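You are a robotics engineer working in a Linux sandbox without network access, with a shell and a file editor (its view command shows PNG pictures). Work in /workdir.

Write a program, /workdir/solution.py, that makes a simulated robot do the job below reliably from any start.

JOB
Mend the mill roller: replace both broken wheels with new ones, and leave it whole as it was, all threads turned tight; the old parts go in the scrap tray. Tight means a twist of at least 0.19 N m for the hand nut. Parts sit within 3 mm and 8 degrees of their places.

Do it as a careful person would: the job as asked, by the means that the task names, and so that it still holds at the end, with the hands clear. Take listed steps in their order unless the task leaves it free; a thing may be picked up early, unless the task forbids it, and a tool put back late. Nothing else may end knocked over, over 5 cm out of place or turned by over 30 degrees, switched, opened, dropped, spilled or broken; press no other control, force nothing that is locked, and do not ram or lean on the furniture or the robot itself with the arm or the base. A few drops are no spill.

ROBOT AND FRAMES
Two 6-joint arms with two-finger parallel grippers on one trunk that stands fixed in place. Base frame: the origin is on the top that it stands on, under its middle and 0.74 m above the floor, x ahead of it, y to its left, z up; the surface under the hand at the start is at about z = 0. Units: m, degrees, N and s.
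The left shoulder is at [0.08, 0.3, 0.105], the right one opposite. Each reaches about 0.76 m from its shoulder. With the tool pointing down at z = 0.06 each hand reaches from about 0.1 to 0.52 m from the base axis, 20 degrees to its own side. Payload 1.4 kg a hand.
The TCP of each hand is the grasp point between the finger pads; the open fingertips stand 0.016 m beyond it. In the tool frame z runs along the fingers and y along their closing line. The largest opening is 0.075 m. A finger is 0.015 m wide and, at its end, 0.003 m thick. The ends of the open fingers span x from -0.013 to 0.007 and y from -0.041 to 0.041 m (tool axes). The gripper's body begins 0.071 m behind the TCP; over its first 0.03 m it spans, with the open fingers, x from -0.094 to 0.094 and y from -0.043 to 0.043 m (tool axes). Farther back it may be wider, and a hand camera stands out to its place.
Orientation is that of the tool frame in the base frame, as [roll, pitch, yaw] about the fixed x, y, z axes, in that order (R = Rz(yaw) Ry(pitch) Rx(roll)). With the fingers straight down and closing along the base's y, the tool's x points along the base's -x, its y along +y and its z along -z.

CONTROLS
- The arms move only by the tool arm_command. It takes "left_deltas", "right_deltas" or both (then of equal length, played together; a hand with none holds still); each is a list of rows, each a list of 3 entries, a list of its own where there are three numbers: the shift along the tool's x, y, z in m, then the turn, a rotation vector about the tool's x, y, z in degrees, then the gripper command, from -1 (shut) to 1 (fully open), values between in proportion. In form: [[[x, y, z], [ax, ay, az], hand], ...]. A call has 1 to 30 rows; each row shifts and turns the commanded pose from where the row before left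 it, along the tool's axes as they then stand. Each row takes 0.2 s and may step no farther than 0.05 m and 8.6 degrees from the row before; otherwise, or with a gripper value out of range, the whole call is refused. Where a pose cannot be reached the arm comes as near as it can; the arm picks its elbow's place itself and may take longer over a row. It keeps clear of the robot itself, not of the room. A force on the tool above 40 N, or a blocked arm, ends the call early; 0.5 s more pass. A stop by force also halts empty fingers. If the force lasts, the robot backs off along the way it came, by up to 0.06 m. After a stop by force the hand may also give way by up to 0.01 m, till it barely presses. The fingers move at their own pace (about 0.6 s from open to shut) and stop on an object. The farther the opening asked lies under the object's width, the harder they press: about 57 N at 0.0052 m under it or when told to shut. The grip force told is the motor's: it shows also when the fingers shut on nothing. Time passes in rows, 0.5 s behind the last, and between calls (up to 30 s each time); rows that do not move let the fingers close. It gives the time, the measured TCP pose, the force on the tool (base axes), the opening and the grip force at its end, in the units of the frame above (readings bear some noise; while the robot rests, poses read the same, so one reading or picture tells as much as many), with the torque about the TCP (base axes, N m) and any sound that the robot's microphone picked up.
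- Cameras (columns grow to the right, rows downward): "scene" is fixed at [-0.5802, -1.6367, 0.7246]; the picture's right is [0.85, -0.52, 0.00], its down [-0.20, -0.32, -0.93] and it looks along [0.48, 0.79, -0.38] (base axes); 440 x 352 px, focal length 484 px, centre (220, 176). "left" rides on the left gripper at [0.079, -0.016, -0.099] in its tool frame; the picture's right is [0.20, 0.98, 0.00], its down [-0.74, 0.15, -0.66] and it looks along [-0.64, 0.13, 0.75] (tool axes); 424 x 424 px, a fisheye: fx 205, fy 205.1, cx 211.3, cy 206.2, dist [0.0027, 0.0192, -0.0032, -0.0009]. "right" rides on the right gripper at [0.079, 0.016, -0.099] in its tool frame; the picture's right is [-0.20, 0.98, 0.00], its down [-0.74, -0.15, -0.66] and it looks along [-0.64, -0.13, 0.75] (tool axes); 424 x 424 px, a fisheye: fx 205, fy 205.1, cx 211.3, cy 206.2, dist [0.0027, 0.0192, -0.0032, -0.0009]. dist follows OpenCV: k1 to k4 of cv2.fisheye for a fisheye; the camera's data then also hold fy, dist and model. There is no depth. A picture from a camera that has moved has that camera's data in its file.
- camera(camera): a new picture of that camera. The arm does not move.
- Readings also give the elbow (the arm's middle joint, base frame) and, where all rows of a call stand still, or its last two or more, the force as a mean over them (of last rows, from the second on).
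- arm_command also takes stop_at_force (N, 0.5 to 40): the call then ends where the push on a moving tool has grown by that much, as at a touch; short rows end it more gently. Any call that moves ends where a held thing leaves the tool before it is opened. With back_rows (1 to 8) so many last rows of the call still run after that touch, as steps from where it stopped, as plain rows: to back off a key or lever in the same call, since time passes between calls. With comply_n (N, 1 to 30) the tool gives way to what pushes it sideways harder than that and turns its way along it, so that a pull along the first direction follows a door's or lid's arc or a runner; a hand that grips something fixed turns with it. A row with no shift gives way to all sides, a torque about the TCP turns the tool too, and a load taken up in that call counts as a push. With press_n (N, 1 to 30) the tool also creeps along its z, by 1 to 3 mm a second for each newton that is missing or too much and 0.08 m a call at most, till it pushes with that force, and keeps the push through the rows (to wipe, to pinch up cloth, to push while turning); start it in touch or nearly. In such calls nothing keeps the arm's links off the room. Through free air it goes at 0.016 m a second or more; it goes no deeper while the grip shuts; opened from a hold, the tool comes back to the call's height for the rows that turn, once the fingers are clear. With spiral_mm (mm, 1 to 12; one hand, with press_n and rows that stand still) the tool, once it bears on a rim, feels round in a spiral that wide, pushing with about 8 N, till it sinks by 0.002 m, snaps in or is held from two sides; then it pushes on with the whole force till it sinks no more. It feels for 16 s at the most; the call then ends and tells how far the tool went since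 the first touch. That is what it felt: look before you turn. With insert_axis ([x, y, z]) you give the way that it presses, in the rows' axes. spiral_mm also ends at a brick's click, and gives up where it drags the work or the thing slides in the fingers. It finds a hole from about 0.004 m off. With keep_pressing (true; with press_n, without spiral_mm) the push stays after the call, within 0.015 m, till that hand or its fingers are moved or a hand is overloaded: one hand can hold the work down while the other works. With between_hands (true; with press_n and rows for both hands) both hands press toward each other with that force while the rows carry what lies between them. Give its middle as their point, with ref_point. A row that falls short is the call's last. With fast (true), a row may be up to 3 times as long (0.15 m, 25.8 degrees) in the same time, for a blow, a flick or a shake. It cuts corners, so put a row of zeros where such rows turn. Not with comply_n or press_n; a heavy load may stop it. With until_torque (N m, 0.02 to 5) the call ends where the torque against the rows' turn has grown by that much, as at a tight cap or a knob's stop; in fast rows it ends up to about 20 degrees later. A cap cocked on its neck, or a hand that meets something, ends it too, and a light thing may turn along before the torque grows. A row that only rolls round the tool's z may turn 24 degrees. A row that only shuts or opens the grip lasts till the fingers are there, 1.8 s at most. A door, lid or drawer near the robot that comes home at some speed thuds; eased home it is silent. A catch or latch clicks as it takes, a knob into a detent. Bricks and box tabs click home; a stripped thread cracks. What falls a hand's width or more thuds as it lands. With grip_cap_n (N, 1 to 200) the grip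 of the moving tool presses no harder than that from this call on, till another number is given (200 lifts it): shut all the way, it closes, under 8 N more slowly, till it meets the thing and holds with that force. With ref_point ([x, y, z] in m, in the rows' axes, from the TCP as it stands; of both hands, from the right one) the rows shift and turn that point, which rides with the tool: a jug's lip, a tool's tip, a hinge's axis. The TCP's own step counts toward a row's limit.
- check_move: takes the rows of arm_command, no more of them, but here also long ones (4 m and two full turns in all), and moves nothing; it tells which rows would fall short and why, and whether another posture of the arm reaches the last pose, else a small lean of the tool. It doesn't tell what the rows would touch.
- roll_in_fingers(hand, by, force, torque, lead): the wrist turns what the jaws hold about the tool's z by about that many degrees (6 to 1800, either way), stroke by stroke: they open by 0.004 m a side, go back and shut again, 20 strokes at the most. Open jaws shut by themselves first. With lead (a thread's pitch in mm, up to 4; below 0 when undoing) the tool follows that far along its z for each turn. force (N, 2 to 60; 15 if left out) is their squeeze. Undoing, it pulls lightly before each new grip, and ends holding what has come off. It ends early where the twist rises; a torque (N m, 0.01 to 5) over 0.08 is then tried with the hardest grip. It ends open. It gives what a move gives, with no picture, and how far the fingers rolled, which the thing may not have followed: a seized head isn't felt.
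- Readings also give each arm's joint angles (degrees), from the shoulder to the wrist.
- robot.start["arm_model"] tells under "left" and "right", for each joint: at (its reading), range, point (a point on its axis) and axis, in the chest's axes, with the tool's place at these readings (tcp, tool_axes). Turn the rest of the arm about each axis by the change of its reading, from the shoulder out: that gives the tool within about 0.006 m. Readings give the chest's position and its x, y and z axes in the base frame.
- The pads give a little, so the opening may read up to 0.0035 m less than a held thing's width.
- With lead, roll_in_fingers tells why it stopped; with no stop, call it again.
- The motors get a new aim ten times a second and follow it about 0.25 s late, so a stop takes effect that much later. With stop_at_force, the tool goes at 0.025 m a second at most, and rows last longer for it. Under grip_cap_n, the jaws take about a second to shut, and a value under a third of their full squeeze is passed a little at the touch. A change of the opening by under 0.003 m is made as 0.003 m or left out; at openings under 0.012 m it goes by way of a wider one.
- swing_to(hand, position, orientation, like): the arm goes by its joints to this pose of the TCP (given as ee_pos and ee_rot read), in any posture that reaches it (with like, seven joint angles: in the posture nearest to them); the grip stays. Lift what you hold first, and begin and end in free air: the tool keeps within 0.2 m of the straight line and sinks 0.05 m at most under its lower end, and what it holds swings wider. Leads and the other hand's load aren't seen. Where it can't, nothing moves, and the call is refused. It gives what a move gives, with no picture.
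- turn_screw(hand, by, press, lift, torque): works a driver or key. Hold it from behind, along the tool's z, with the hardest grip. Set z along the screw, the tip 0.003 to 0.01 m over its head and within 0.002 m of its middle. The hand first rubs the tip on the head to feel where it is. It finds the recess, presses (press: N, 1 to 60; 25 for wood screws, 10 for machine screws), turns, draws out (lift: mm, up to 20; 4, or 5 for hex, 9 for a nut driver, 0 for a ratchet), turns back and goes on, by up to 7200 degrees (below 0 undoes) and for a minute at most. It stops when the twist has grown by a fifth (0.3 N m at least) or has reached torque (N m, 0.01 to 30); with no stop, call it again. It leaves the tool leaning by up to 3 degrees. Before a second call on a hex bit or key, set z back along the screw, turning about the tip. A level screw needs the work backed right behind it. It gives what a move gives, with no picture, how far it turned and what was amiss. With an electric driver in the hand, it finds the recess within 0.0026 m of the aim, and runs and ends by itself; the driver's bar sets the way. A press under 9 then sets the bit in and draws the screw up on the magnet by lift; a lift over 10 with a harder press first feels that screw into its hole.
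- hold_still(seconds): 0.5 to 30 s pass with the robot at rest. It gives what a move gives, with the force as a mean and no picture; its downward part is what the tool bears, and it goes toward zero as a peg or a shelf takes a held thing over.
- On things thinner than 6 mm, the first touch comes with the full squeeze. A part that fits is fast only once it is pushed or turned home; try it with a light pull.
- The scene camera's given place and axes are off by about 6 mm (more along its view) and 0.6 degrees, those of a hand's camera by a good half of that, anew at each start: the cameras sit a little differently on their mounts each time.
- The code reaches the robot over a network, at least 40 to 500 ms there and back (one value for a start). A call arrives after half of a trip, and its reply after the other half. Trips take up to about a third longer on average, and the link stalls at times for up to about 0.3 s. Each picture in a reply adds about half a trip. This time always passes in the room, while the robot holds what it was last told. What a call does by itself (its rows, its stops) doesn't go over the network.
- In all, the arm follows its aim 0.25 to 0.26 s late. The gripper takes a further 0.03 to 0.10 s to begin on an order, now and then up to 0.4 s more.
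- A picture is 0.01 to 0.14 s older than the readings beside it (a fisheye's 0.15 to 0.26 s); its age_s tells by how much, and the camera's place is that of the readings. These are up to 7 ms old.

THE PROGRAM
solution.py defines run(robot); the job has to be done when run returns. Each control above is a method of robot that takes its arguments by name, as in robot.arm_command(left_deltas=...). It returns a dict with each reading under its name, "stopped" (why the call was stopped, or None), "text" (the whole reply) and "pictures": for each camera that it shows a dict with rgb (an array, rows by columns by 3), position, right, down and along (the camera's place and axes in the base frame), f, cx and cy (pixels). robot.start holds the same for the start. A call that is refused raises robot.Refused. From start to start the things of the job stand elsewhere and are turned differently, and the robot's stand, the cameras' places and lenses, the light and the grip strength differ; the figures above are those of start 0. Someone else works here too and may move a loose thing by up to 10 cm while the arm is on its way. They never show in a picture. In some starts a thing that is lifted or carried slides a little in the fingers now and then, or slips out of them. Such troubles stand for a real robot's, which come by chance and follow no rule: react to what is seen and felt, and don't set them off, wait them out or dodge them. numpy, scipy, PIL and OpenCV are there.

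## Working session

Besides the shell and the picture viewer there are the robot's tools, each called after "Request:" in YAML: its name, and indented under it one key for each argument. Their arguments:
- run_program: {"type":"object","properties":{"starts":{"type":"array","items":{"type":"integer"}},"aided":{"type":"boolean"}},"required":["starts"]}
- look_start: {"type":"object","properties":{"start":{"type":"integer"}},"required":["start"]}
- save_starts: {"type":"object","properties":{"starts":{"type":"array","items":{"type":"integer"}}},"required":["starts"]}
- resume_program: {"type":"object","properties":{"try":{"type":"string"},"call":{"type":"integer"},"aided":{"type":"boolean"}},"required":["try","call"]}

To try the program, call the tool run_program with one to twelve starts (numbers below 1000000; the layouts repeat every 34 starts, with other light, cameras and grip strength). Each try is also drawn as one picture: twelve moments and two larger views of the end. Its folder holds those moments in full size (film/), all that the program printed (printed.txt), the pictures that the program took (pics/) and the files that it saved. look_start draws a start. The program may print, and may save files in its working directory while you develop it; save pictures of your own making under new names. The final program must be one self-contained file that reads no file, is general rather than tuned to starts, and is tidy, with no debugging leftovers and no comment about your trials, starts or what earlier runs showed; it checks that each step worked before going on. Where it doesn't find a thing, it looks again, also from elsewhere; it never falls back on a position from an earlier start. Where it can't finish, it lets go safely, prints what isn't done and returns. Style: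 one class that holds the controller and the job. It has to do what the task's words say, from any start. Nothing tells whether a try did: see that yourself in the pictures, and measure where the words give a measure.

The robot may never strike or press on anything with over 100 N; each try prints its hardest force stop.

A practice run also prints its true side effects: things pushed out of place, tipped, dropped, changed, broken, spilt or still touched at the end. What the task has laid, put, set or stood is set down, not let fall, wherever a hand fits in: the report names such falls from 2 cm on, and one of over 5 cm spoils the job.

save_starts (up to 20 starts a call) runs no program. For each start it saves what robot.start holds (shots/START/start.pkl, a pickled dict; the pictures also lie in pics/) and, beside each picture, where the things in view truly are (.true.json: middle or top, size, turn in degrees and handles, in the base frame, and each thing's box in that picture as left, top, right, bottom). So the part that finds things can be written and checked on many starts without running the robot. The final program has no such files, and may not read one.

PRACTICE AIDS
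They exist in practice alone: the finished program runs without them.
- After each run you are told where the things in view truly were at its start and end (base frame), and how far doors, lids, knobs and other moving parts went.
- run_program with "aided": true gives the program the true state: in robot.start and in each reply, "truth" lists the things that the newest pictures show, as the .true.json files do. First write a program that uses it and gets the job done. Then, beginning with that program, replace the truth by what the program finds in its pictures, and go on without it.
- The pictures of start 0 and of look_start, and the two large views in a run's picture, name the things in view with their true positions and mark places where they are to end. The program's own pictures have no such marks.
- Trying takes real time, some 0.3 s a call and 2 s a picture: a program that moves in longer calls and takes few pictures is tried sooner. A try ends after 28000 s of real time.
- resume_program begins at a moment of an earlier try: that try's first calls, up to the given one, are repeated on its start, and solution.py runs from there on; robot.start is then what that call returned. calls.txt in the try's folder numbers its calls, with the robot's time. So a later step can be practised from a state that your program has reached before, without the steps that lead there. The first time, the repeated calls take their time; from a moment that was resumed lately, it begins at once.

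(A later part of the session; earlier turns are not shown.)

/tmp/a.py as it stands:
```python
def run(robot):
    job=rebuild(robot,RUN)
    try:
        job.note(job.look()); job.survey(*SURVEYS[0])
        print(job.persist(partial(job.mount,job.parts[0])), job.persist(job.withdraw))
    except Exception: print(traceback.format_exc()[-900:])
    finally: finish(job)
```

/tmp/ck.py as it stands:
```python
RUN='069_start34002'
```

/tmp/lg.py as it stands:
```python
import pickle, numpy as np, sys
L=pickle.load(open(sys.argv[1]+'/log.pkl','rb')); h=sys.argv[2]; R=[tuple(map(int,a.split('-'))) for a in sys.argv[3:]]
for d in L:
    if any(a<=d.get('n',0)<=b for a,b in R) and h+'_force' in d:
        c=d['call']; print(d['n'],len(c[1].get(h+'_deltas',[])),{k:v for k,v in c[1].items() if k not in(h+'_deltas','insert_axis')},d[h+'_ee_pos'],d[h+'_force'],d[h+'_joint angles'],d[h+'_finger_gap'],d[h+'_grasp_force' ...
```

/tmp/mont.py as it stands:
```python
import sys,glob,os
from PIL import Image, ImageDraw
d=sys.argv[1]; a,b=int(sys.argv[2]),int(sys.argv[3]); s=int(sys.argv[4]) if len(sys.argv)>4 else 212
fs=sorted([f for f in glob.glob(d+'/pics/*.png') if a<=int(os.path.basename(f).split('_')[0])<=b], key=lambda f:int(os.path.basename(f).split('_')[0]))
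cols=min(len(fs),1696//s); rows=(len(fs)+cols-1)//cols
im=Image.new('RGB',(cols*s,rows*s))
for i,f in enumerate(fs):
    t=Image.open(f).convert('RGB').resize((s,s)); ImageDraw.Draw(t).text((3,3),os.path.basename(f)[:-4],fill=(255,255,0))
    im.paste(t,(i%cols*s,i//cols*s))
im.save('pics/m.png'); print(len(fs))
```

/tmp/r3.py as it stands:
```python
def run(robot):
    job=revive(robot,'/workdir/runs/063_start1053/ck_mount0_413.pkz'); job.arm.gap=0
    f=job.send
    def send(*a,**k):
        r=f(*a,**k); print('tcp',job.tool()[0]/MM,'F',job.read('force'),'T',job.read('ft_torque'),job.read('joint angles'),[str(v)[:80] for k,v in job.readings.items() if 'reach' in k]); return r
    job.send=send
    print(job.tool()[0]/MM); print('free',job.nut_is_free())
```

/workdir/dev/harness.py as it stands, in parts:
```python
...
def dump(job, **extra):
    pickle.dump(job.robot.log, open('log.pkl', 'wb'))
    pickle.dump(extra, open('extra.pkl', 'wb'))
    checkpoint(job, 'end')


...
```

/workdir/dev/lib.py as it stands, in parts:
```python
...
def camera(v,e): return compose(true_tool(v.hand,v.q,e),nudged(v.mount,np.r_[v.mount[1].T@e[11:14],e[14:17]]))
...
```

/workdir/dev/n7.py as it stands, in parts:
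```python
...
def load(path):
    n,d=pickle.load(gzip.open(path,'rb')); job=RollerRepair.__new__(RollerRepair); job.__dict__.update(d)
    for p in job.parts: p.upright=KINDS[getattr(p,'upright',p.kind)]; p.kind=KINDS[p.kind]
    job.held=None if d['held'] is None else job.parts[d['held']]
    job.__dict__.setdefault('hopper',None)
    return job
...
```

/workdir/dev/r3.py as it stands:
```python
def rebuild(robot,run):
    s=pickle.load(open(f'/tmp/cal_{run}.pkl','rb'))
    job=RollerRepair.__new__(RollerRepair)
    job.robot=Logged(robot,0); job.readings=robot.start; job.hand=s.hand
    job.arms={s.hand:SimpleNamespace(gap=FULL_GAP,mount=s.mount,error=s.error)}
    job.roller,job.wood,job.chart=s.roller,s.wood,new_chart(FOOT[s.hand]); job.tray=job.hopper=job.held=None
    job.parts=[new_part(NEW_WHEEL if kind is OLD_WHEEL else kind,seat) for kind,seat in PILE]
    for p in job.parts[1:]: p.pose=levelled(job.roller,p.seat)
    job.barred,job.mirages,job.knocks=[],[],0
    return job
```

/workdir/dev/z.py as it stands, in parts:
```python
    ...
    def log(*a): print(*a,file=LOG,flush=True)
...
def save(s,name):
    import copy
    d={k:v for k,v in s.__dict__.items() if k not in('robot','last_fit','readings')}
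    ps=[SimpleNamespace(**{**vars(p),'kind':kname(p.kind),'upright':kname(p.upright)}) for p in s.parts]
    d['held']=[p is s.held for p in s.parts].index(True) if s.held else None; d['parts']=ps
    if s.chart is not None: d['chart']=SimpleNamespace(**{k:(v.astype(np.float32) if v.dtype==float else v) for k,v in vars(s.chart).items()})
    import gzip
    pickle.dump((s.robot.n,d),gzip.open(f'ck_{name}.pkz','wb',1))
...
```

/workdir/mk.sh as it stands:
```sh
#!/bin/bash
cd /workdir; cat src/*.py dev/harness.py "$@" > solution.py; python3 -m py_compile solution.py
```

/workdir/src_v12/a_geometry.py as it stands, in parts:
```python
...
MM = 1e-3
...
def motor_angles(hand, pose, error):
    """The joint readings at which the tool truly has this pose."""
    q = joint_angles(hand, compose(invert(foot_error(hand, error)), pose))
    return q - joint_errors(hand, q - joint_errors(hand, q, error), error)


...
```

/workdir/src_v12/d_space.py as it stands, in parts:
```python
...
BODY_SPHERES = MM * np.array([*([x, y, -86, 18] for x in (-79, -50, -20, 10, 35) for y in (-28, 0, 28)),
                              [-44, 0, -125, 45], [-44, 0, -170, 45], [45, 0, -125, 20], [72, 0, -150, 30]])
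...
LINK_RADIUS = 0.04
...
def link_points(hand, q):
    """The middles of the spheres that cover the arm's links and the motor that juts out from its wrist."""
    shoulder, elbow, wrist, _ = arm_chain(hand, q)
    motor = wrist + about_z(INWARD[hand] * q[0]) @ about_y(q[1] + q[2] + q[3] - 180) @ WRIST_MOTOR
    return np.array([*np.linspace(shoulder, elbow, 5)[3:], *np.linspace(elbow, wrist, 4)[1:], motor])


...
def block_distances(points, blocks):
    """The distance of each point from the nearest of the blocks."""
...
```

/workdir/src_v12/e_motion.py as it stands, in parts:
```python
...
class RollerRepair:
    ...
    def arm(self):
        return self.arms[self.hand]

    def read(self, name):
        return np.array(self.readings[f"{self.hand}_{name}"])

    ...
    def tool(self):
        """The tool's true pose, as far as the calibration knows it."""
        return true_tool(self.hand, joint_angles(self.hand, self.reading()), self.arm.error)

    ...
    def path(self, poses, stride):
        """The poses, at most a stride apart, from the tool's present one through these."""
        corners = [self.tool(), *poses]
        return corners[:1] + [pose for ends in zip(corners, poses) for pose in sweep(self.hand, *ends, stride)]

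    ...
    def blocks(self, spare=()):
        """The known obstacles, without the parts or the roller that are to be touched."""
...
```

```bash
cd /workdir && head -48 runs/073_start34002/trace.txt | cut -c1-190; tail -3 runs/073_start34002/trace.txt; python3 /tmp/mont.py runs/073_start34002 505 570 280; ls runs/073_start34002/pics | grep png | head -30 | tr '\n' ' '
```

```text
  16  929s survey tray (442.4 352.0 0.0|45.0 t0.0)
  16  929s == mount hand nut 0
  17  931s find hand nut (321.4 230.6 12.0|0.0 t0.0)
  18  933s grasp hand nut roll -21 lean 15
  20  936s examine#0 hand nut -46 exp (316.8 231.1 0.0|73.8 t0.0) got (316.4 231.2 -1.3|72.7 t1.5) share 0.79 good 75 
  21  943s grasp hand nut roll -92 lean -35
  23  948s examine#1 hand nut -46 exp (316.4 231.2 -1.3|72.7 t0.0) got (314.4 232.8 0.5|73.3 t1.6) share 0.80 good 90 
  25  953s TROUBLE the hand nut was missed by the fingers
  25  953s == mount hand nut 0
  28  961s on shaft hand nut None
  30  964s find hand nut (323.8 234.1 12.0|0.0 t0.0)
  31  966s grasp hand nut roll -22 lean 15
  33  969s examine#2 hand nut -46 exp (316.1 231.9 0.0|72.2 t0.0) got (316.1 231.8 -1.5|72.2 t1.9) share 0.79 good 75 
  34  976s grasp hand nut roll 87 lean 5
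  36  982s examine#3 hand nut -46 exp (316.1 231.8 -1.5|72.2 t0.0) got (315.5 235.5 -0.5|74.7 t0.6) share 0.76 good 76 
  40  989s take gap 47.3 at (315.5 235.5 -0.5|74.7 t0.0) hold [-4.2  -0.   21.78]
  46 1004s press (4,) {} (286.1 73.1 -1.2|42.7 t0.1) [-0.1  0.4  2.7]
  48 1007s == mount hand nut 0
  49 1008s grasp hand nut roll 52 lean 15
  51 1011s examine#4 hand nut -46 exp (286.7 71.1 0.0|41.4 t0.0) got (286.7 71.1 -1.1|41.6 t0.3) share 0.77 good 85 
  52 1018s grasp hand nut roll -93 lean -35
  55 1027s examine#5 hand nut -46 exp (286.7 71.1 -1.1|41.6 t0.0) got (284.0 71.9 0.2|41.0 t2.2) share 0.79 good 89 
  59 1034s take gap 47.4 at (284.0 71.9 0.2|41.0 t0.0) hold [-4.16 -0.   23.99]
  64 1048s press (4,) {} (319.3 277.2 2.1|-90.1 t0.0) [ 0.1 -0.2  1.2]
  66 1051s == mount hand nut 0
  67 1053s grasp hand nut roll -13 lean 15
  69 1056s examine#6 hand nut exp (320.4 278.1 0.0|16.8 t0.0) got (318.0 278.5 -0.5|52.3 t0.4) share 0.91 good 61 
  70 1064s grasp hand nut roll 21 lean 15
  72 1067s examine#7 hand nut exp (318.0 278.5 -0.5|52.3 t0.0) got (319.2 277.0 -0.5|52.0 t1.7) share 0.87 good 68 
  77 1076s take gap 47.3 at (319.2 277.0 -0.5|52.0 t0.0) hold [-5.31 -0.   22.1 ]
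  80 1083s examine#8 hand nut HELD (205.5 162.6 173.3|-14.2 t0.2) got (207.5 161.2 172.5|-14.0 t1.7) share 0.79 good 52 
  84 1092s press (4,) {} (204.9 161.1 157.3|47.3 t0.2) [ 1.6 -1.4  5.4]
  85 1094s press (4,) {'rows': 2} (204.9 161.5 157.0|29.1 t0.2) [ 0.3 -1.8  4.5]
  86 1096s press (4,) {'rows': 2} (205.0 161.6 156.7|10.1 t0.2) [-2.5  0.2  3.5]
  87 1097s press (4,) {'rows': 2} (204.7 161.3 156.5|-8.2 t0.1) [ 0.5 -0.3 10.5]
  88 1099s press (4,) {'rows': 2} (204.7 161.3 156.2|-26.4 t0.1) [-1.7 -0.9  9.2]
  89 1101s press (4,) {'rows': 2} (204.4 161.1 156.3|-44.6 t0.2) [-2.7  2.5  7.9]
  90 1103s press (4,) {'rows': 2} (204.5 161.3 156.1|-62.8 t0.2) [-2.4  0.3  4.7]
  92 1106s nut range 15 [-57.5  57.5]
  95 1112s examine#9 hand nut exp (205.0 161.1 158.0|-62.8 t0.0) got (204.0 161.5 157.8|-61.5 t0.3) share 0.75 good 46 
  98 1122s turn -112 (204.8 161.2 157.3|-173.0 t0.0) T 0.06 [-1.2  3.1 -1.1] 
 101 1128s examine#10 hand nut exp (204.8 161.2 157.3|-173.0 t0.0) got (204.4 160.9 157.0|-174.7 t0.5) share 0.72 good 55 
 104 1137s turn -107 (204.7 161.1 156.5|78.8 t0.0) T 0.04 [-3.9  0.3  0.4] 
 107 1143s examine#11 hand nut exp (204.7 161.1 156.5|78.8 t0.0) got (204.1 161.6 156.8|79.5 t0.3) share 0.75 good 48 
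 110 1153s turn -109 (204.6 161.2 156.4|-29.2 t0.0) T 0.07 [-3.5  1.1  0.8] 
 113 1159s examine#12 hand nut exp (204.6 161.2 156.4|-29.2 t0.0) got (204.3 161.2 156.1|-30.2 t0.5) share 0.75 good 58 
 115 1167s turn -107 (204.5 161.2 155.7|-136.6 t0.0) T 0.10 [-0.8 -0.4  0.6] 
 118 1173s examine#13 hand nut exp (204.5 161.2 155.7|-136.6 t0.0) got (204.5 161.3 155.7|-135.3 t0.1) share 0.76 good 48 
 207 1397s turn -3 (204.3 161.4 149.3|122.0 t0.0) T 0.35 [ 0.2 -1.8  1.1] 
 208 1398s turn -3 (204.3 161.4 149.3|119.0 t0.0) T 0.33 [ 0.4 -4.8  1.7] 
 209 1400s turn -3 (204.3 161.4 149.3|118.4 t0.0) T 0.76 [-1.7 -3.3  0.4] 
13
490_left.png 491_left.png 493_left.png 495_left.png 497_left.png 499_left.png 501_left.png 503_left.png 506_left.png 510_left.png 514_left.png 519_left.png 521_left.png 524_left.png 527_left.png 535_left.png 543_left.png 547_left.png 554_left.png 562_left.png 565_left.png 573_left.png 589_left.png 595_left.png 601_left.png 607_left.png 613_left.png 619_left.png 625_left.png 631_left.png 
```

View /workdir/pics/m.png

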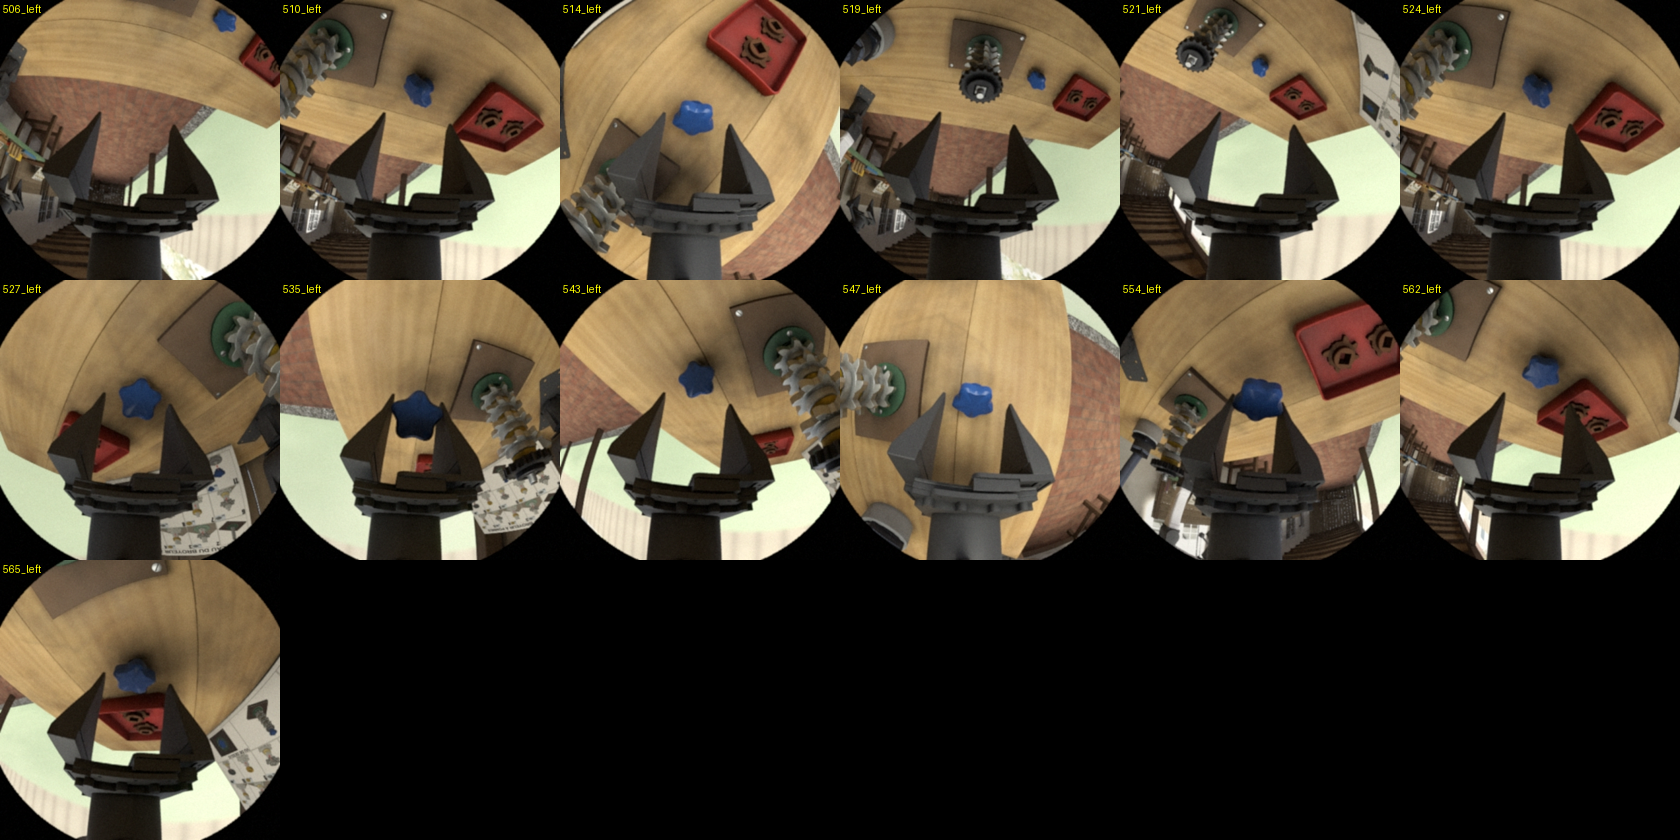

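```bash
cd /workdir && python3 /tmp/lg.py runs/073_start34002 left 21-26; python3 - <<'E'
import pickle
L=pickle.load(open('/workdir/runs/073_start34002/log.pkl','rb'))
print(L[24]['text'][:900])
E
cat src/d_space.py | sed -n 1,75p
```

```text
21 2 {'grip_cap_n': 200} [0.3042, 0.2374, 0.0902] [2.4, -1.2, 0.7] [13.6, -5.3, 0.0, 116.7, 57.3, 84.3, -17.8] 0.066 0.0  
22 17 {} [0.3064, 0.2261, 0.0512] [-0.1, -1.1, 0.2] [43.6, 18.0, 0.0, 115.9, 65.7, 120.9, -55.3] 0.066 0.1  
24 4 {} [0.3041, 0.2294, 0.0279] [4.8, -6.3, 20.3] [43.5, 20.6, 0.0, 118.9, 60.9, 120.9, -56.2] 0.0655 0.0  
25 7 {} [0.3064, 0.2284, 0.0751] [0.5, -0.1, -2.4] [43.4, 15.2, 0.0, 113.6, 70.7, 121.3, -55.5] 0.066 0.0  
26 2 {'grip_cap_n': 200} [0.3088, 0.228, 0.0757] [-1.1, -0.6, -0.1] [43.4, 15.3, 0.0, 113.5, 70.3, 121.9, -55.4] 0.0749 0.1  
time_s: 950.4
left_ee_pos: [0.3041, 0.2294, 0.0279]
left_ee_rot: [-178.5, -36.4, 74.2]
left_force: [4.8, -6.3, 20.3]
left_ft_torque: [-1.8, 1.51, 0.94]
left_finger_gap: 0.0655
left_grasp_force: 0.0
left_joint angles: [43.5, 20.6, 0.0, 118.9, 60.9, 120.9, -56.2]
left_elbow: [0.1419, 0.222, 0.352]
right_ee_pos: [0.2591, -0.5004, 0.3274]
right_ee_rot: [-179.5, 39.2, 135.2]
right_force: [0.9, 0.3, 0.5]
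right_ft_torque: [0.03, 0.05, 0.02]
right_finger_gap: 0.075
right_grasp_force: 0.0
right_joint angles: [-44.9, -8.0, 0.0, 67.8, 81.0, 90.4, -0.1]
right_elbow: [0.0482, -0.2879, 0.3661]
left joints allow a turn about the tool's z of: [60.0, -180.0]
chest position: [-0.0, 0.0001, 0.1049]
chest axes: [[1.0, 0.0, 0.0002], [0.0, 1.0, 0.0001], [-0.0002, -0.0001, 1.0]]


# ---------------------------------------------------------------- the chart of the table top

CELL = 0.004
REACH = 0.68
# A lower camera may see the table under an overhanging thing.
HIGH_UP = 0.28


def new_chart(centre):
    """What was last seen at each cell of the table's plane and from where, and what was hidden from high up."""
    side = around(REACH, CELL)
    cells = (grid(side, side, [0.0]) + centre).reshape(len(side), len(side), 3)
    seen, roofed = np.zeros((2, len(side), len(side)), bool)
    return SimpleNamespace(cells=cells, tint=0 * cells, eyes=cells + UP, seen=seen, roofed=roofed)


def chart_value(chart, layer, points):
    index = np.rint((points[..., :2] - chart.cells[0, 0, :2]) / CELL).astype(int).clip(0, len(layer) - 1)
    return layer[index[..., 0], index[..., 1]]


def lifted_cells(chart, where, height):
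    """Where the things that were seen at these cells lie, if they are this high."""
    cells, eyes = chart.cells[where], chart.eyes[where]
    return cells + (eyes - cells) * height / eyes[..., 2:]


def disc(radius):
    return (np.linalg.norm(grid(*[around(radius, CELL)] * 2), axis=1) <= radius).reshape(-1, len(around(radius, CELL)))


def note_view(chart, view, wood, hiders):
    """Enters a picture; hiders are the upright cylinders (centre, radius, bottom, top) in the way."""
    eye = view.camera[0]
    shown = np.linalg.norm(chart.cells - eye, axis=-1) < 2.5 * eye[2]
    shown[shown] = within(view.usable, pixels(view, view.camera, chart.cells[shown]))
    for centre, *size in hiders:
        shown[shown] = ~behind(eye, chart.cells[shown], *size, centre[:2])
    chart.tint[shown] = sample(tints(view, wood), pixels(view, view.camera, chart.cells[shown]))
    chart.eyes[shown] = eye
    chart.seen |= shown
    if eye[2] > HIGH_UP:
        chart.roofed[shown] = ~is_table(chart.tint[shown]) & ~is_red(chart.tint[shown])


def update_distances(chart, known):
    """Each cell's distance from anything but bare table, and from big things that aren't known."""
    other = ndimage.binary_opening(chart.seen & ~is_table(chart.tint), np.ones((2, 2)))
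    chart.bare = CELL * ndimage.distance_transform_edt(chart.seen & ~other)
    strange = (other & ~is_red(chart.tint) | ndimage.binary_opening(chart.roofed, np.ones((2, 2)))) & ~known
    core = CELL * ndimage.distance_transform_edt(strange) > 0.04
    big = ndimage.binary_dilation(core, np.ones((3, 3)), 18, strange)
    chart.open = CELL * ndimage.distance_transform_edt(~big) if big.any() else np.ones(big.shape)


def patches(chart, kind, known):
    """The places where the chart shows a lone patch of this part's colour and size, the likeliest first."""
    counted = chart.seen & (~known | is_blue(chart.tint) | is_yellow(chart.tint))
    inner, margin, outer = (disc(kind.radius + more) for more in (0, 0.018, 0.034))
    outer &= ~np.pad(margin, (len(outer) - len(margin)) // 2)

    def share(mask, kernel, least):
        hits, total = (cv2.filter2D(layer.astype(np.float32), -1, kernel.astype(np.float32))
                       for layer in (counted & mask, counted))
        return hits / np.maximum(total, least * kernel.sum())

    background = share(is_table(chart.tint) | is_red(chart.tint), outer, 0.3)
    score = cv2.GaussianBlur(share(kind.colour(chart.tint), inner, 0.7) + background - 1, (0, 0), 1)
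    peaks = (score == ndimage.maximum_filter(score, 13)) & (score > 0.25) & (chart.open > 0)
    return list(lifted_cells(chart, peaks, 0.6 * kind.height)[np.argsort(-score[peaks])])


def tray_pose(chart):
```

```bash
cd /workdir && grep -n -B1 -A6 "^BODY_SPHERES\|^FINGER = " src/*.py | cut -c1-170; sed -n '/^def link_points/,/^def /p' src/*.py; sed -n 457,462p runs/073_start34002/calls.txt; cat > /tmp/b.py <<'E'
def run(robot):
    for c in ('left','right','scene'):
        robot.camera(camera=c)
E
./mk.sh /tmp/b.py
```

```text
src/a_geometry.py-36-TIP = 0.016
src/a_geometry.py:37:FINGER = MM * np.array([[-56.3, 3.0, -40.0], [-6.4, 0.1, 16.0], [6.3, 0.5, 16.0],
src/a_geometry.py-38-                        [6.1, 3.2, 16.0], [6.2, 7.9, -11.0], [6.0, 24.9, -51.4]])
src/a_geometry.py-39-# An arm's errors: six joint zeros, the foot's shift (mm) and tilt, the camera's shift (mm) and turn,
src/a_geometry.py-40-# and how much more than JOINT_YIELD the four loaded joints give.
src/a_geometry.py-41-ERROR_SPREAD = np.r_[0.3, 1.5, 1.5, 2.5, 2.0, 3.0, 1, 1, 3, 1.0, 1.5, 4, 3, 5, [0.25] * 3, [0.25] * 4]
src/a_geometry.py-42-
src/a_geometry.py-43-
--
src/d_space.py-115-                                [-28, 8, -48, 11], [-50, 4, -44, 8], [-4, 14, -64, 11]])
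src/d_space.py:116:BODY_SPHERES = MM * np.array([*([x, y, -86, 18] for x in (-79, -50, -20, 10, 35) for y in (-28, 0, 28)),
src/d_space.py-117-                              [-44, 0, -125, 45], [-44, 0, -170, 45], [45, 0, -125, 20], [72, 0, -150, 30]])
src/d_space.py-118-# The robot keeps the line of its upper arm out of a sphere round the right hand's camera and one round
src/d_space.py-119-# each shut finger's drive, and the line of its foot out of one round each finger.
src/d_space.py-120-CAMERA_ZONE, DRIVE_ZONE, FINGER_ZONE = MM * np.array([[73, 20, -146, 78], [-9, 7, -59, 71], [-6, -2, -15, 66]])
src/d_space.py-121-FOOT_LINE = MM * np.linspace([0, -68, 39], [0, 68, 39], 9)
src/d_space.py-122-CAMERA_RADIUS = 0.022
def link_points(hand, q):
    """The middles of the spheres that cover the arm's links and the motor that juts out from its wrist."""
    shoulder, elbow, wrist, _ = arm_chain(hand, q)
    motor = wrist + about_z(INWARD[hand] * q[0]) @ about_y(q[1] + q[2] + q[3] - 180) @ WRIST_MOTOR
    return np.array([*np.linspace(shoulder, elbow, 5)[3:], *np.linspace(elbow, wrist, 4)[1:], motor])


def own_clearance(hand, q, gap):
457 947.9 s arm_command
458 948.3 s camera
459 950.4 s arm_command
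460 952.8 s arm_command
461 954.3 s arm_command
462 960.6 s arm_command
```

Request:
resume_program:
  try: "073_start34002"
  call: 459

```text
start 34002: the program ran to its end; ended at 952 s after 3 calls; force stops 0; side effects: none; picture: runs/074_start34002/film.png
truly, at the start (base frame, m): crusher wheel middle [0.194, 0.159, 0.034], turned 45.0 degrees; crusher wheel middle [0.194, 0.159, 0.061], turned 45.0 degrees; crusher wheel middle [0.093, 0.054, 0.009], turned -16.0 degrees; crusher wheel middle [0.235, -0.048, 0.009], turned 17.0 degrees; drive gear middle [0.194, 0.159, 0.141], turned 45.0 degrees; hand nut middle [0.196, 0.158, 0.163], turned 45.0 degrees; broken wheel middle [0.194, 0.159, 0.088], turned 45.0 degrees; broken wheel middle [0.194, 0.159, 0.115], turned 45.0 degrees; scrap top [0.431, 0.346, 0.004], turned 45.0 degrees; scrap tray middle [0.431, 0.346, 0.015], turned 45.0 degrees; leaflet middle [0.248, 0.577, 0.133], turned 30.0 degrees
truly, at the end (base frame, m): crusher wheel middle [0.195, 0.159, 0.034], turned 45.0 degrees; spacer middle [0.195, 0.159, 0.048], turned 45.0 degrees; crusher wheel middle [0.195, 0.159, 0.061], turned 45.0 degrees; spacer middle [0.195, 0.159, 0.075], turned 45.0 degrees; crusher wheel middle [0.195, 0.159, 0.115], turned 45.0 degrees; spacer middle [0.195, 0.159, 0.101], turned 45.0 degrees; crusher wheel middle [0.195, 0.159, 0.088], turned 46.0 degrees; drive gear middle [0.194, 0.159, 0.141], turned 136.0 degrees; hand nut middle [0.308, 0.233, 0.017], turned -17.0 degrees; broken wheel middle [0.412, 0.322, 0.013], turned 109.0 degrees; broken wheel middle [0.461, 0.375, 0.013], turned 115.0 degrees; scrap top [0.431, 0.346, 0.004], turned 45.0 degrees; scrap tray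 middle [0.431, 0.346, 0.015], turned 45.0 degrees; leaflet middle [0.248, 0.577, 0.133], turned 30.0 degrees
```

```bash
cd /workdir && ls runs/074_start34002/pics runs/074_start34002/film; python3 - <<'E'
from PIL import Image; import glob
fs=sorted(glob.glob('/workdir/runs/074_start34002/pics/*.png'))
l=[f for f in fs if 'left' in f][-1]; s=[f for f in fs if 'scene' in f][-1]
im=Image.new('RGB',(1500,704)); im.paste(Image.open(l).resize((620,620)),(0,0)); im.paste(Image.open(s).resize((880,704),Image.LANCZOS),(620,0)); im.save('/workdir/pics/m.png')
E
cat > /tmp/q.py <<'E'
exec(open('/workdir/dev/n7.py').read().split("def terms")[0])
job=load('/workdir/runs/073_start34002/ck_mount0_25.pkz'); L=pickle.load(open('/workdir/runs/073_start34002/log.pkl','rb')); job.readings=L[24]
pose=job.tool(); print(pose[0],job.roller[0])
pts=pose[0]+BODY_SPHERES[:,:3]@pose[1].T
d=block_distances(pts,job.blocks())-BODY_SPHERES[:,3]
for i in np.argsort(d)[:4]: print(BODY_SPHERES[i]/MM,(pts[i]/MM).round(),round(d[i]/MM))
q=motor_angles(job.hand,pose,job.arm.error); l=link_points(job.hand,q); print((l/MM).round(),((block_distances(l,job.blocks())-LINK_RADIUS)/MM).round())
E
python3 /tmp/q.py
```

```text
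runs/074_start34002/film:
00_895s.png
01_895s.png
02_943s.png
03_943s.png
04_943s.png
05_943s.png
06_952s.png
07_952s.png
08_952s.png
09_952s.png
10_952s.png
11_952s.png

runs/074_start34002/pics:
517_left.json
517_left.png
518_right.json
518_right.png
519_scene.json
519_scene.png
[0.3 0.2 0. ] [0.2 0.2 0. ]
[-50. -28. -86.  18.] [257. 146.  70.] 8
[ -44.    0. -125.   45.] [279. 120. 105.] 11
[-79. -28. -86.  18.] [250. 123.  53.] 12
[-20. -28. -86.  18.] [265. 169.  87.] 14
[[125. 238. 290.]
 [142. 222. 352.]
 [191. 175. 303.]
 [241. 128. 254.]
 [290.  81. 205.]
 [320.  54. 118.]] [110. 169. 105.  63.  65.  88.]
```

View /workdir/pics/m.png

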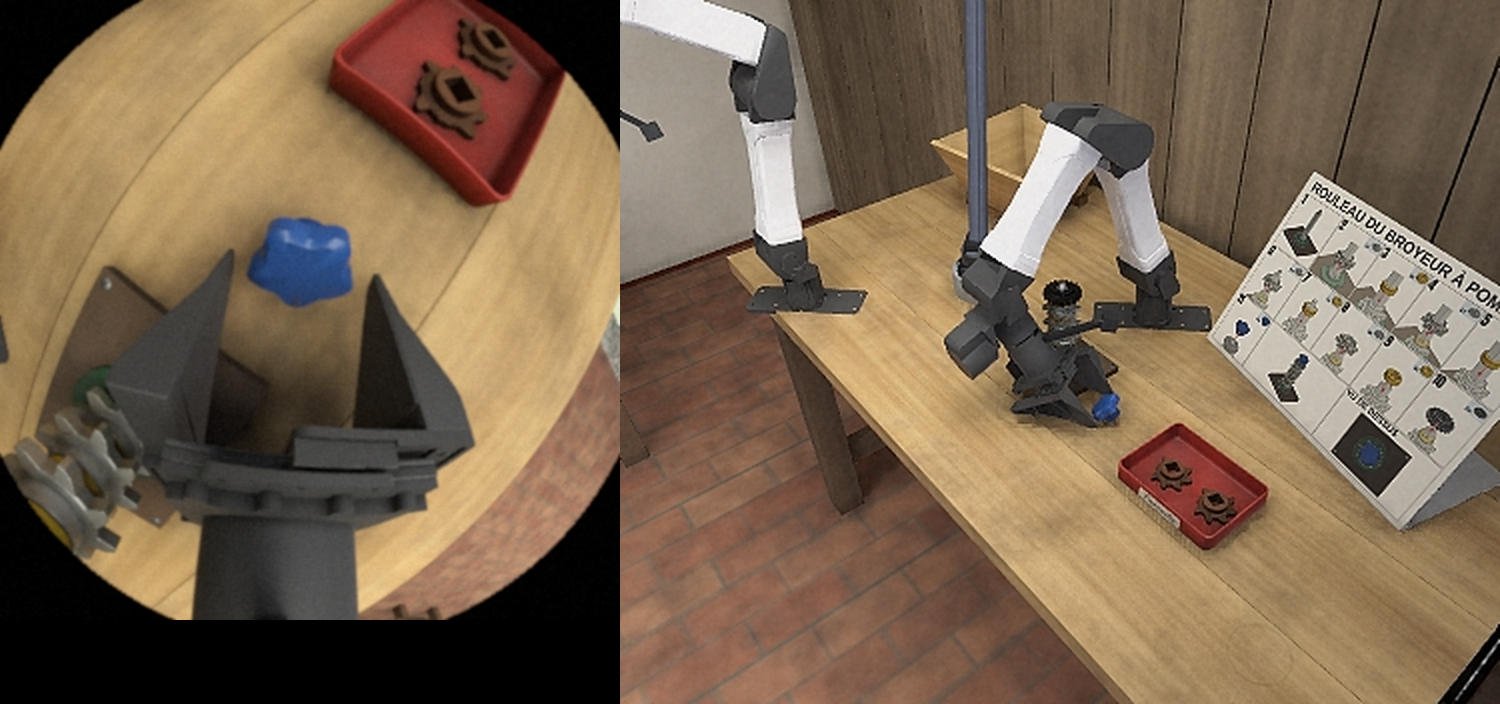

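```bash
cd /workdir && cat > /tmp/p2c.py <<'E'
import sys,glob,os
run=sys.argv[1]
ns=sorted(int(os.path.basename(f).split('_')[0]) for f in glob.glob(run+'/pics/*.png'))[3:]
cs=[int(l.split()[0]) for l in open(run+'/calls.txt') if 'camera' in l]
print(len(ns),len(cs),[(a,dict(zip(ns,cs))[int(a)]) for a in sys.argv[2:]])
E
python3 /tmp/p2c.py runs/069_start34031 476 508; echo "RUN='069_start34031'" > /tmp/ck.py; ./mk.sh dev/z.py dev/r3.py /tmp/ck.py /tmp/a.py
```

```text
105 105 [('476', 426), ('508', 456)]
```

Request:
resume_program:
  try: "069_start34031"
  call: 426

```text
start 34031: the program ran to its end; ended at 1164 s after 213 calls; force stops 0; side effects: none; picture: runs/075_start34031/film.png
truly, at the start (base frame, m): crusher wheel middle [0.225, -0.2, 0.034], turned -90.0 degrees; crusher wheel middle [0.225, -0.2, 0.061], turned -90.0 degrees; crusher wheel middle [0.23, -0.049, 0.009], turned 36.0 degrees; crusher wheel middle [0.425, -0.025, 0.009], turned 129.0 degrees; drive gear middle [0.225, -0.2, 0.141], turned -90.0 degrees; hand nut middle [0.223, -0.2, 0.163], turned -90.0 degrees; broken wheel middle [0.225, -0.2, 0.088], turned -90.0 degrees; broken wheel middle [0.225, -0.2, 0.115], turned -90.0 degrees; scrap top [0.19, -0.5, 0.004], turned -90.0 degrees; apple mill hopper middle [0.5, 0.24, 0.072], turned -82.0 degrees; scrap tray middle [0.19, -0.5, 0.015], turned -90.0 degrees; leaflet middle [0.426, -0.543, 0.133], turned -95.0 degrees
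truly, at the end (base frame, m): crusher wheel middle [0.225, -0.2, 0.034], turned -90.0 degrees; crusher wheel middle [0.225, -0.2, 0.061], turned -90.0 degrees; crusher wheel middle [0.225, -0.2, 0.088], turned 0.0 degrees; crusher wheel middle [0.225, -0.2, 0.115], turned 90.0 degrees; drive gear middle [0.225, -0.2, 0.141], turned -89.0 degrees; hand nut middle [0.224, -0.202, 0.163], turned -24.0 degrees; scrap tray middle [0.19, -0.5, 0.015], turned -90.0 degrees; apple mill hopper middle [0.5, 0.24, 0.072], turned -82.0 degrees; leaflet middle [0.426, -0.543, 0.133], turned -95.0 degrees
True True
```

Request:
resume_program:
  try: "069_start34031"
  call: 456

```text
start 34031: the program ran to its end; ended at 1232 s after 210 calls; force stops 0; side effects: none; picture: runs/076_start34031/film.png
truly, at the start (base frame, m): crusher wheel middle [0.225, -0.2, 0.034], turned -90.0 degrees; crusher wheel middle [0.225, -0.2, 0.061], turned -90.0 degrees; crusher wheel middle [0.23, -0.049, 0.009], turned 36.0 degrees; crusher wheel middle [0.425, -0.025, 0.009], turned 129.0 degrees; drive gear middle [0.225, -0.2, 0.141], turned -90.0 degrees; hand nut middle [0.223, -0.2, 0.163], turned -90.0 degrees; broken wheel middle [0.225, -0.2, 0.088], turned -90.0 degrees; broken wheel middle [0.225, -0.2, 0.115], turned -90.0 degrees; scrap top [0.19, -0.5, 0.004], turned -90.0 degrees; apple mill hopper middle [0.5, 0.24, 0.072], turned -82.0 degrees; scrap tray middle [0.19, -0.5, 0.015], turned -90.0 degrees; leaflet middle [0.426, -0.543, 0.133], turned -95.0 degrees
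truly, at the end (base frame, m): crusher wheel middle [0.225, -0.2, 0.034], turned -90.0 degrees; crusher wheel middle [0.225, -0.2, 0.061], turned -90.0 degrees; crusher wheel middle [0.225, -0.2, 0.088], turned 0.0 degrees; crusher wheel middle [0.225, -0.2, 0.115], turned 90.0 degrees; drive gear middle [0.225, -0.2, 0.141], turned -89.0 degrees; hand nut middle [0.223, -0.201, 0.163], turned -66.0 degrees; scrap tray middle [0.19, -0.5, 0.015], turned -90.0 degrees; apple mill hopper middle [0.5, 0.24, 0.072], turned -82.0 degrees; leaflet middle [0.426, -0.543, 0.133], turned -95.0 degrees
Trying again: the hand nut slipped out of the fingers
True True
```

```bash
cd /workdir && for r in runs/07[56]_start34031; do echo $r; sed '/HELD/q' $r/trace.txt | cut -c1-150; tail -1 $r/trace.txt; done
```

```text
runs/075_start34031
  15  768s survey tray (183.6 -496.2 0.0|90.0 t0.0)
  15  768s == mount hand nut 0
  16  770s find hand nut (349.0 -103.8 12.0|0.0 t0.0)
  17  771s grasp hand nut roll -34 lean 15
  19  773s examine#0 hand nut 55 exp (352.7 -104.8 0.0|0.5 t0.0) got (352.7 -104.7 -2.4|0.5 t0.6) share 0.76 good 68 
  20  778s grasp hand nut roll -33 lean 5
  22  781s examine#1 hand nut 55 exp (352.7 -104.7 -2.4|0.5 t0.0) got (353.8 -105.2 -2.6|0.7 t0.7) share 0.74 good 66 
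  27  787s take gap 47.4 at (353.8 -105.2 -2.6|0.7 t0.0) hold [-1.74 -0.   32.23]
  33  800s press (4,) {} (211.2 -40.4 -0.7|-24.6 t0.1) [-1.7 -0.2  4. ]
  35  803s == mount hand nut 0
  36  805s grasp hand nut roll -12 lean 15
  38  808s examine#2 hand nut 55 exp (211.9 -41.4 0.0|-25.4 t0.0) got (212.0 -41.3 -2.2|-25.4 t1.3) share 0.69 good 85 
  39  814s grasp hand nut roll -85 lean -35
  41  818s examine#3 hand nut 55 exp (212.0 -41.3 -2.2|-25.4 t0.0) got (212.5 -41.6 -4.6|-25.0 t1.0) share 0.78 good 74 
  46  825s take gap 47.4 at (212.5 -41.6 -4.6|-25.0 t0.0) hold [-18.48   0.    27.23]
  51  837s press (4,) {} (319.1 -82.6 -3.3|-45.2 t0.7) [ 0.1 -0.2  1.1]
  53  839s == mount hand nut 0
  54  841s grasp hand nut roll -13 lean 10
  56  844s examine#4 hand nut exp (321.4 -82.2 0.0|25.3 t0.0) got (319.6 -82.7 -5.0|61.5 t0.7) share 1.00 good 76 
  57  850s grasp hand nut roll -50 lean 15
  59  852s examine#5 hand nut exp (319.6 -82.7 -5.0|61.5 t0.0) got (318.6 -82.0 -4.5|61.5 t1.0) share 0.90 good 60 
  64  859s take gap 47.3 at (318.6 -82.0 -4.5|61.5 t0.0) hold [ 4.5 -0.  18.8]
  67  865s examine#6 hand nut HELD (215.5 -198.7 172.0|105.7 t0.5) got (217.0 -197.7 172.5|104.2 t1.5) share 0.95 good 53 
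 208 1157s turn -3 (215.3 -199.1 149.9|-112.8 t0.0) T 0.72 [1.6 1.5 1.7] 
runs/076_start34031
  15  828s survey tray (183.6 -496.3 0.0|90.0 t0.0)
  15  828s == mount hand nut 0
  16  829s find hand nut (231.8 -54.6 12.0|0.0 t0.0)
  17  830s grasp hand nut roll -19 lean 15
  19  833s examine#0 hand nut 55 exp (232.1 -54.6 0.0|141.0 t0.0) got (232.1 -54.6 -4.1|141.1 t0.6) share 0.87 good 91 
  20  839s grasp hand nut roll 86 lean -35
  22  845s examine#1 hand nut 55 exp (232.1 -54.6 -4.1|141.1 t0.0) got (229.8 -55.0 -5.1|140.2 t1.8) share 0.88 good 83 
  27  852s take gap 47.5 at (229.8 -55.0 -5.1|140.2 t0.0) hold [-17.71   0.    27.45]
  29  861s SLIP hand nut (319.2 -80.8 63.0|125.4 t1.4)
  29  861s TROUBLE the hand nut slipped out of the fingers
  29  861s == mount hand nut 0
  32  866s on shaft hand nut None
  34  868s find hand nut (289.0 -59.3 12.0|0.0 t0.0)
  35  870s grasp hand nut roll -10 lean 10
  37  872s examine#2 hand nut 55 exp (288.6 -60.8 0.0|131.1 t0.0) got (288.6 -60.9 -5.2|131.1 t0.6) share 0.82 good 87 
  38  878s grasp hand nut roll 85 lean -35
  40  884s examine#3 hand nut 55 exp (288.6 -60.9 -5.2|131.1 t0.0) got (287.6 -62.2 -5.5|130.2 t1.8) share 0.92 good 87 
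  45  890s take gap 47.5 at (287.6 -62.2 -5.5|130.2 t0.0) hold [-17.85   0.    27.42]
  50  905s press (4,) {} (209.3 -40.3 -1.0|-25.0 t0.2) [ 0.2 -0.6  1.3]
  52  908s == mount hand nut 0
  53  909s grasp hand nut roll -13 lean 15
  55  912s examine#4 hand nut exp (209.0 -37.8 0.0|-24.4 t0.0) got (207.9 -38.3 -4.4|12.4 t0.4) share 0.97 good 74 
  56  918s grasp hand nut roll -12 lean 15
  58  920s examine#5 hand nut exp (207.9 -38.3 -4.4|12.4 t0.0) got (207.9 -37.6 -4.0|11.8 t0.7) share 0.81 good 62 
  63  927s take gap 47.3 at (207.9 -37.6 -4.0|11.8 t0.0) hold [-4.98 -0.   22.1 ]
  66  933s examine#6 hand nut HELD (214.6 -198.5 172.5|0.4 t0.3) got (216.4 -197.2 172.0|1.0 t1.7) share 0.82 good 54 
 205 1225s turn -3 (215.0 -199.1 149.9|131.7 t0.0) T 0.60 [ 0.7 -1.6 -0.4] 
```

```bash
cd /workdir && python3 - <<'E'
import pickle,gzip
from types import SimpleNamespace
d=pickle.load(gzip.open('/workdir/runs/058_start877/ck_end.pkz'))[1]
a=d['arms'][d['hand']]
pickle.dump(SimpleNamespace(hand=d['hand'],mount=a.mount,error=a.error,roller=d['roller'],wood=d['wood']),open('/tmp/cal_058_start877.pkl','wb'))
E
grep -n "SLIP\|on shaft\|STOP" runs/058_start877/trace.txt | head -8 | cut -c1-200; echo "RUN='058_start877'" > /tmp/ck.py; ./mk.sh dev/z.py dev/r3.py /tmp/ck.py /tmp/a.py; for r in runs/05[3-9]_* runs/06[0-9]_*; do grep -H "Not done" $r/printed.txt; done
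```

```text
49: 198  350s SLIP hand nut (188.8 -19.9 175.6|-6.5 t3.9)
52: 201  354s on shaft hand nut None
136: 430  740s STOP stopped in row 5 (right hand): the force on the tool passed its limit at 40 N (the readings are from after the (219.0 -161.9 191.4|-124.1 t164.7)
138: 431  742s SLIP hand nut (219.1 -154.4 171.7|0.8 t1.0)
141: 434  744s on shaft hand nut None
runs/054_start690/printed.txt:Not done: take off the broken wheel, put on the new wheel, put on the spacer, put on the new wheel, put on the spacer, put on the gear, put on the hand nut.
runs/055_start710/printed.txt:Not done: take off the hand nut, take off the gear, take off the spacer, take off the broken wheel, take off the spacer, take off the broken wheel, put on the new wheel, put on the spacer, put on the new wheel, put on the spacer, put on the gear, put on the hand nut.
runs/058_start877/printed.txt:Not done: put on the hand nut.
runs/058_start879/printed.txt:Not done: take off the hand nut, take off the gear, take off the spacer, take off the broken wheel, take off the spacer, take off the broken wheel, put on the new wheel, put on the spacer, put on the new wheel, put on the spacer, put on the gear, put on the hand nut.
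runs/069_start34002/printed.txt:Not done: put on the hand nut.
```

Request:
resume_program:
  try: "058_start877"
  call: 434

```text
start 877: the program ran to its end; ended at 972 s after 99 calls; force stops 1, the hardest at 40 N; side effects: none; picture: runs/077_start877/film.png
truly, at the start (base frame, m): crusher wheel middle [0.225, -0.15, 0.034], turned -90.0 degrees; spacer middle [0.225, -0.15, 0.048], turned -90.0 degrees; crusher wheel middle [0.225, -0.15, 0.061], turned -90.0 degrees; spacer middle [0.225, -0.15, 0.075], turned -90.0 degrees; crusher wheel middle [0.013, -0.12, 0.009], turned 15.0 degrees; spacer middle [0.225, -0.15, 0.101], turned -90.0 degrees; crusher wheel middle [0.347, 0.052, 0.009], turned -173.0 degrees; spacer middle [0.225, -0.15, 0.128], turned -90.0 degrees; drive gear middle [0.225, -0.15, 0.141], turned -90.0 degrees; hand nut middle [0.223, -0.15, 0.163], turned -90.0 degrees; broken wheel middle [0.225, -0.15, 0.088], turned -90.0 degrees; broken wheel middle [0.225, -0.15, 0.115], turned -90.0 degrees; apple mill hopper middle [0.5, 0.29, 0.072], turned -82.0 degrees; leaflet middle [0.506, -0.4, 0.133], turned -85.0 degrees; scrap tray middle [0.19, -0.45, 0.015], turned -90.0 degrees
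truly, at the end (base frame, m): crusher wheel middle [0.225, -0.15, 0.034], turned -90.0 degrees; spacer middle [0.225, -0.15, 0.048], turned -90.0 degrees; crusher wheel middle [0.225, -0.15, 0.061], turned -90.0 degrees; spacer middle [0.225, -0.15, 0.075], turned -90.0 degrees; crusher wheel middle [0.225, -0.15, 0.088], turned -91.0 degrees; spacer middle [0.225, -0.15, 0.101], turned -89.0 degrees; crusher wheel middle [0.225, -0.15, 0.115], turned 180.0 degrees; spacer middle [0.225, -0.15, 0.128], turned -90.0 degrees; drive gear middle [0.225, -0.15, 0.141], turned -92.0 degrees; hand nut middle [0.597, -0.04, 0.017], turned 16.0 degrees; broken wheel middle [0.196, -0.414, 0.013], turned 156.0 degrees; scrap top [0.19, -0.45, 0.004], turned -90.0 degrees; scrap tray middle [0.19, -0.45, 0.015], turned -90.0 degrees; apple mill hopper middle [0.5, 0.29, 0.072], turned -82.0 degrees; leaflet middle [0.506, -0.4, 0.133], turned -85.0 degrees
Trying again: the hand nut can't be reached
Trying again: the hand nut can't be reached
Trying again: the hand nut can't be reached
Trying again: the hand nut can't be reached
Trying again: the hand nut can't be reached
Trying again: the hand nut can't be reached
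Trying again: the hand nut can't be reached
Trying again: the hand nut can't be reached
Trying again: the hand nut can't be reached
Trying again: the hand nut can't be reached
Trying again: the hand nut can't be reached
Trying again: the hand nut can't be reached
False True
```

```bash
cd /workdir && for r in runs/077_start877; do sed '/HELD/q' $r/trace.txt | cut -c1-150 | head -40; tail -1 $r/trace.txt; done
```

```text
  15  768s survey tray (193.1 -452.7 0.0|90.0 t0.0)
  15  768s == mount hand nut 0
  16  769s find hand nut (602.1 -44.6 12.0|0.0 t0.0)
  17  770s grasp hand nut roll -25 lean 40
  19  774s examine#0 hand nut 55 exp (598.3 -49.8 0.0|-96.6 t0.0) got (598.4 -49.8 -0.7|-96.8 t1.1) share 0.72 good 79 
  20  780s TROUBLE the hand nut can't be reached
  20  780s == mount hand nut 0
  23  784s find hand nut (601.3 -43.7 12.0|0.0 t0.0)
  24  786s grasp hand nut roll -25 lean 40
  26  789s examine#1 hand nut 55 exp (597.2 -48.1 0.0|-95.7 t0.0) got (597.5 -48.1 -0.6|-95.7 t2.0) share 0.65 good 72 
  27  795s TROUBLE the hand nut can't be reached
  27  795s == mount hand nut 0
  30  801s find hand nut (601.2 -43.4 12.0|0.0 t0.0)
  31  803s grasp hand nut roll -25 lean 40
  33  806s examine#2 hand nut 55 exp (596.1 -48.6 0.0|-96.4 t0.0) got (596.1 -48.6 -1.7|-96.4 t1.3) share 0.69 good 75 
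  34  812s TROUBLE the hand nut can't be reached
  34  812s == mount hand nut 0
  37  819s find hand nut (605.0 -43.5 12.0|0.0 t0.0)
  38  820s grasp hand nut roll -25 lean 40
  40  823s examine#3 hand nut 55 exp (597.4 -47.9 0.0|-97.1 t0.0) got (597.4 -47.9 -0.5|-96.9 t1.2) share 0.66 good 72 
  41  829s TROUBLE the hand nut can't be reached
  41  829s == mount hand nut 0
  44  835s find hand nut (601.3 -43.6 12.0|0.0 t0.0)
  45  837s grasp hand nut roll -25 lean 40
  47  840s examine#4 hand nut 55 exp (597.4 -48.0 0.0|-96.5 t0.0) got (597.3 -47.9 -0.5|-96.3 t1.6) share 0.69 good 75 
  48  846s TROUBLE the hand nut can't be reached
  48  846s == mount hand nut 0
  51  852s find hand nut (601.4 -43.6 12.0|0.0 t0.0)
  52  854s grasp hand nut roll -25 lean 40
  54  857s examine#5 hand nut 55 exp (596.9 -47.8 0.0|-96.6 t0.0) got (596.9 -47.8 -1.0|-96.8 t1.1) share 0.69 good 76 
  55  863s TROUBLE the hand nut can't be reached
  55  863s == mount hand nut 0
  58  870s find hand nut (601.1 -43.7 12.0|0.0 t0.0)
  59  871s grasp hand nut roll -25 lean 40
  61  874s examine#6 hand nut 55 exp (597.4 -47.7 0.0|-97.1 t0.0) got (597.4 -47.7 -0.6|-96.9 t1.1) share 0.69 good 75 
  62  880s TROUBLE the hand nut can't be reached
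  62  880s == mount hand nut 0
  65  887s find hand nut (605.2 -43.5 12.0|0.0 t0.0)
  66  888s grasp hand nut roll -25 lean 40
  68  891s examine#7 hand nut 55 exp (597.3 -47.9 0.0|-97.2 t0.0) got (597.2 -47.9 -0.7|-97.1 t1.3) share 0.65 good 72 
  97  965s TROUBLE the hand nut can't be reached
```

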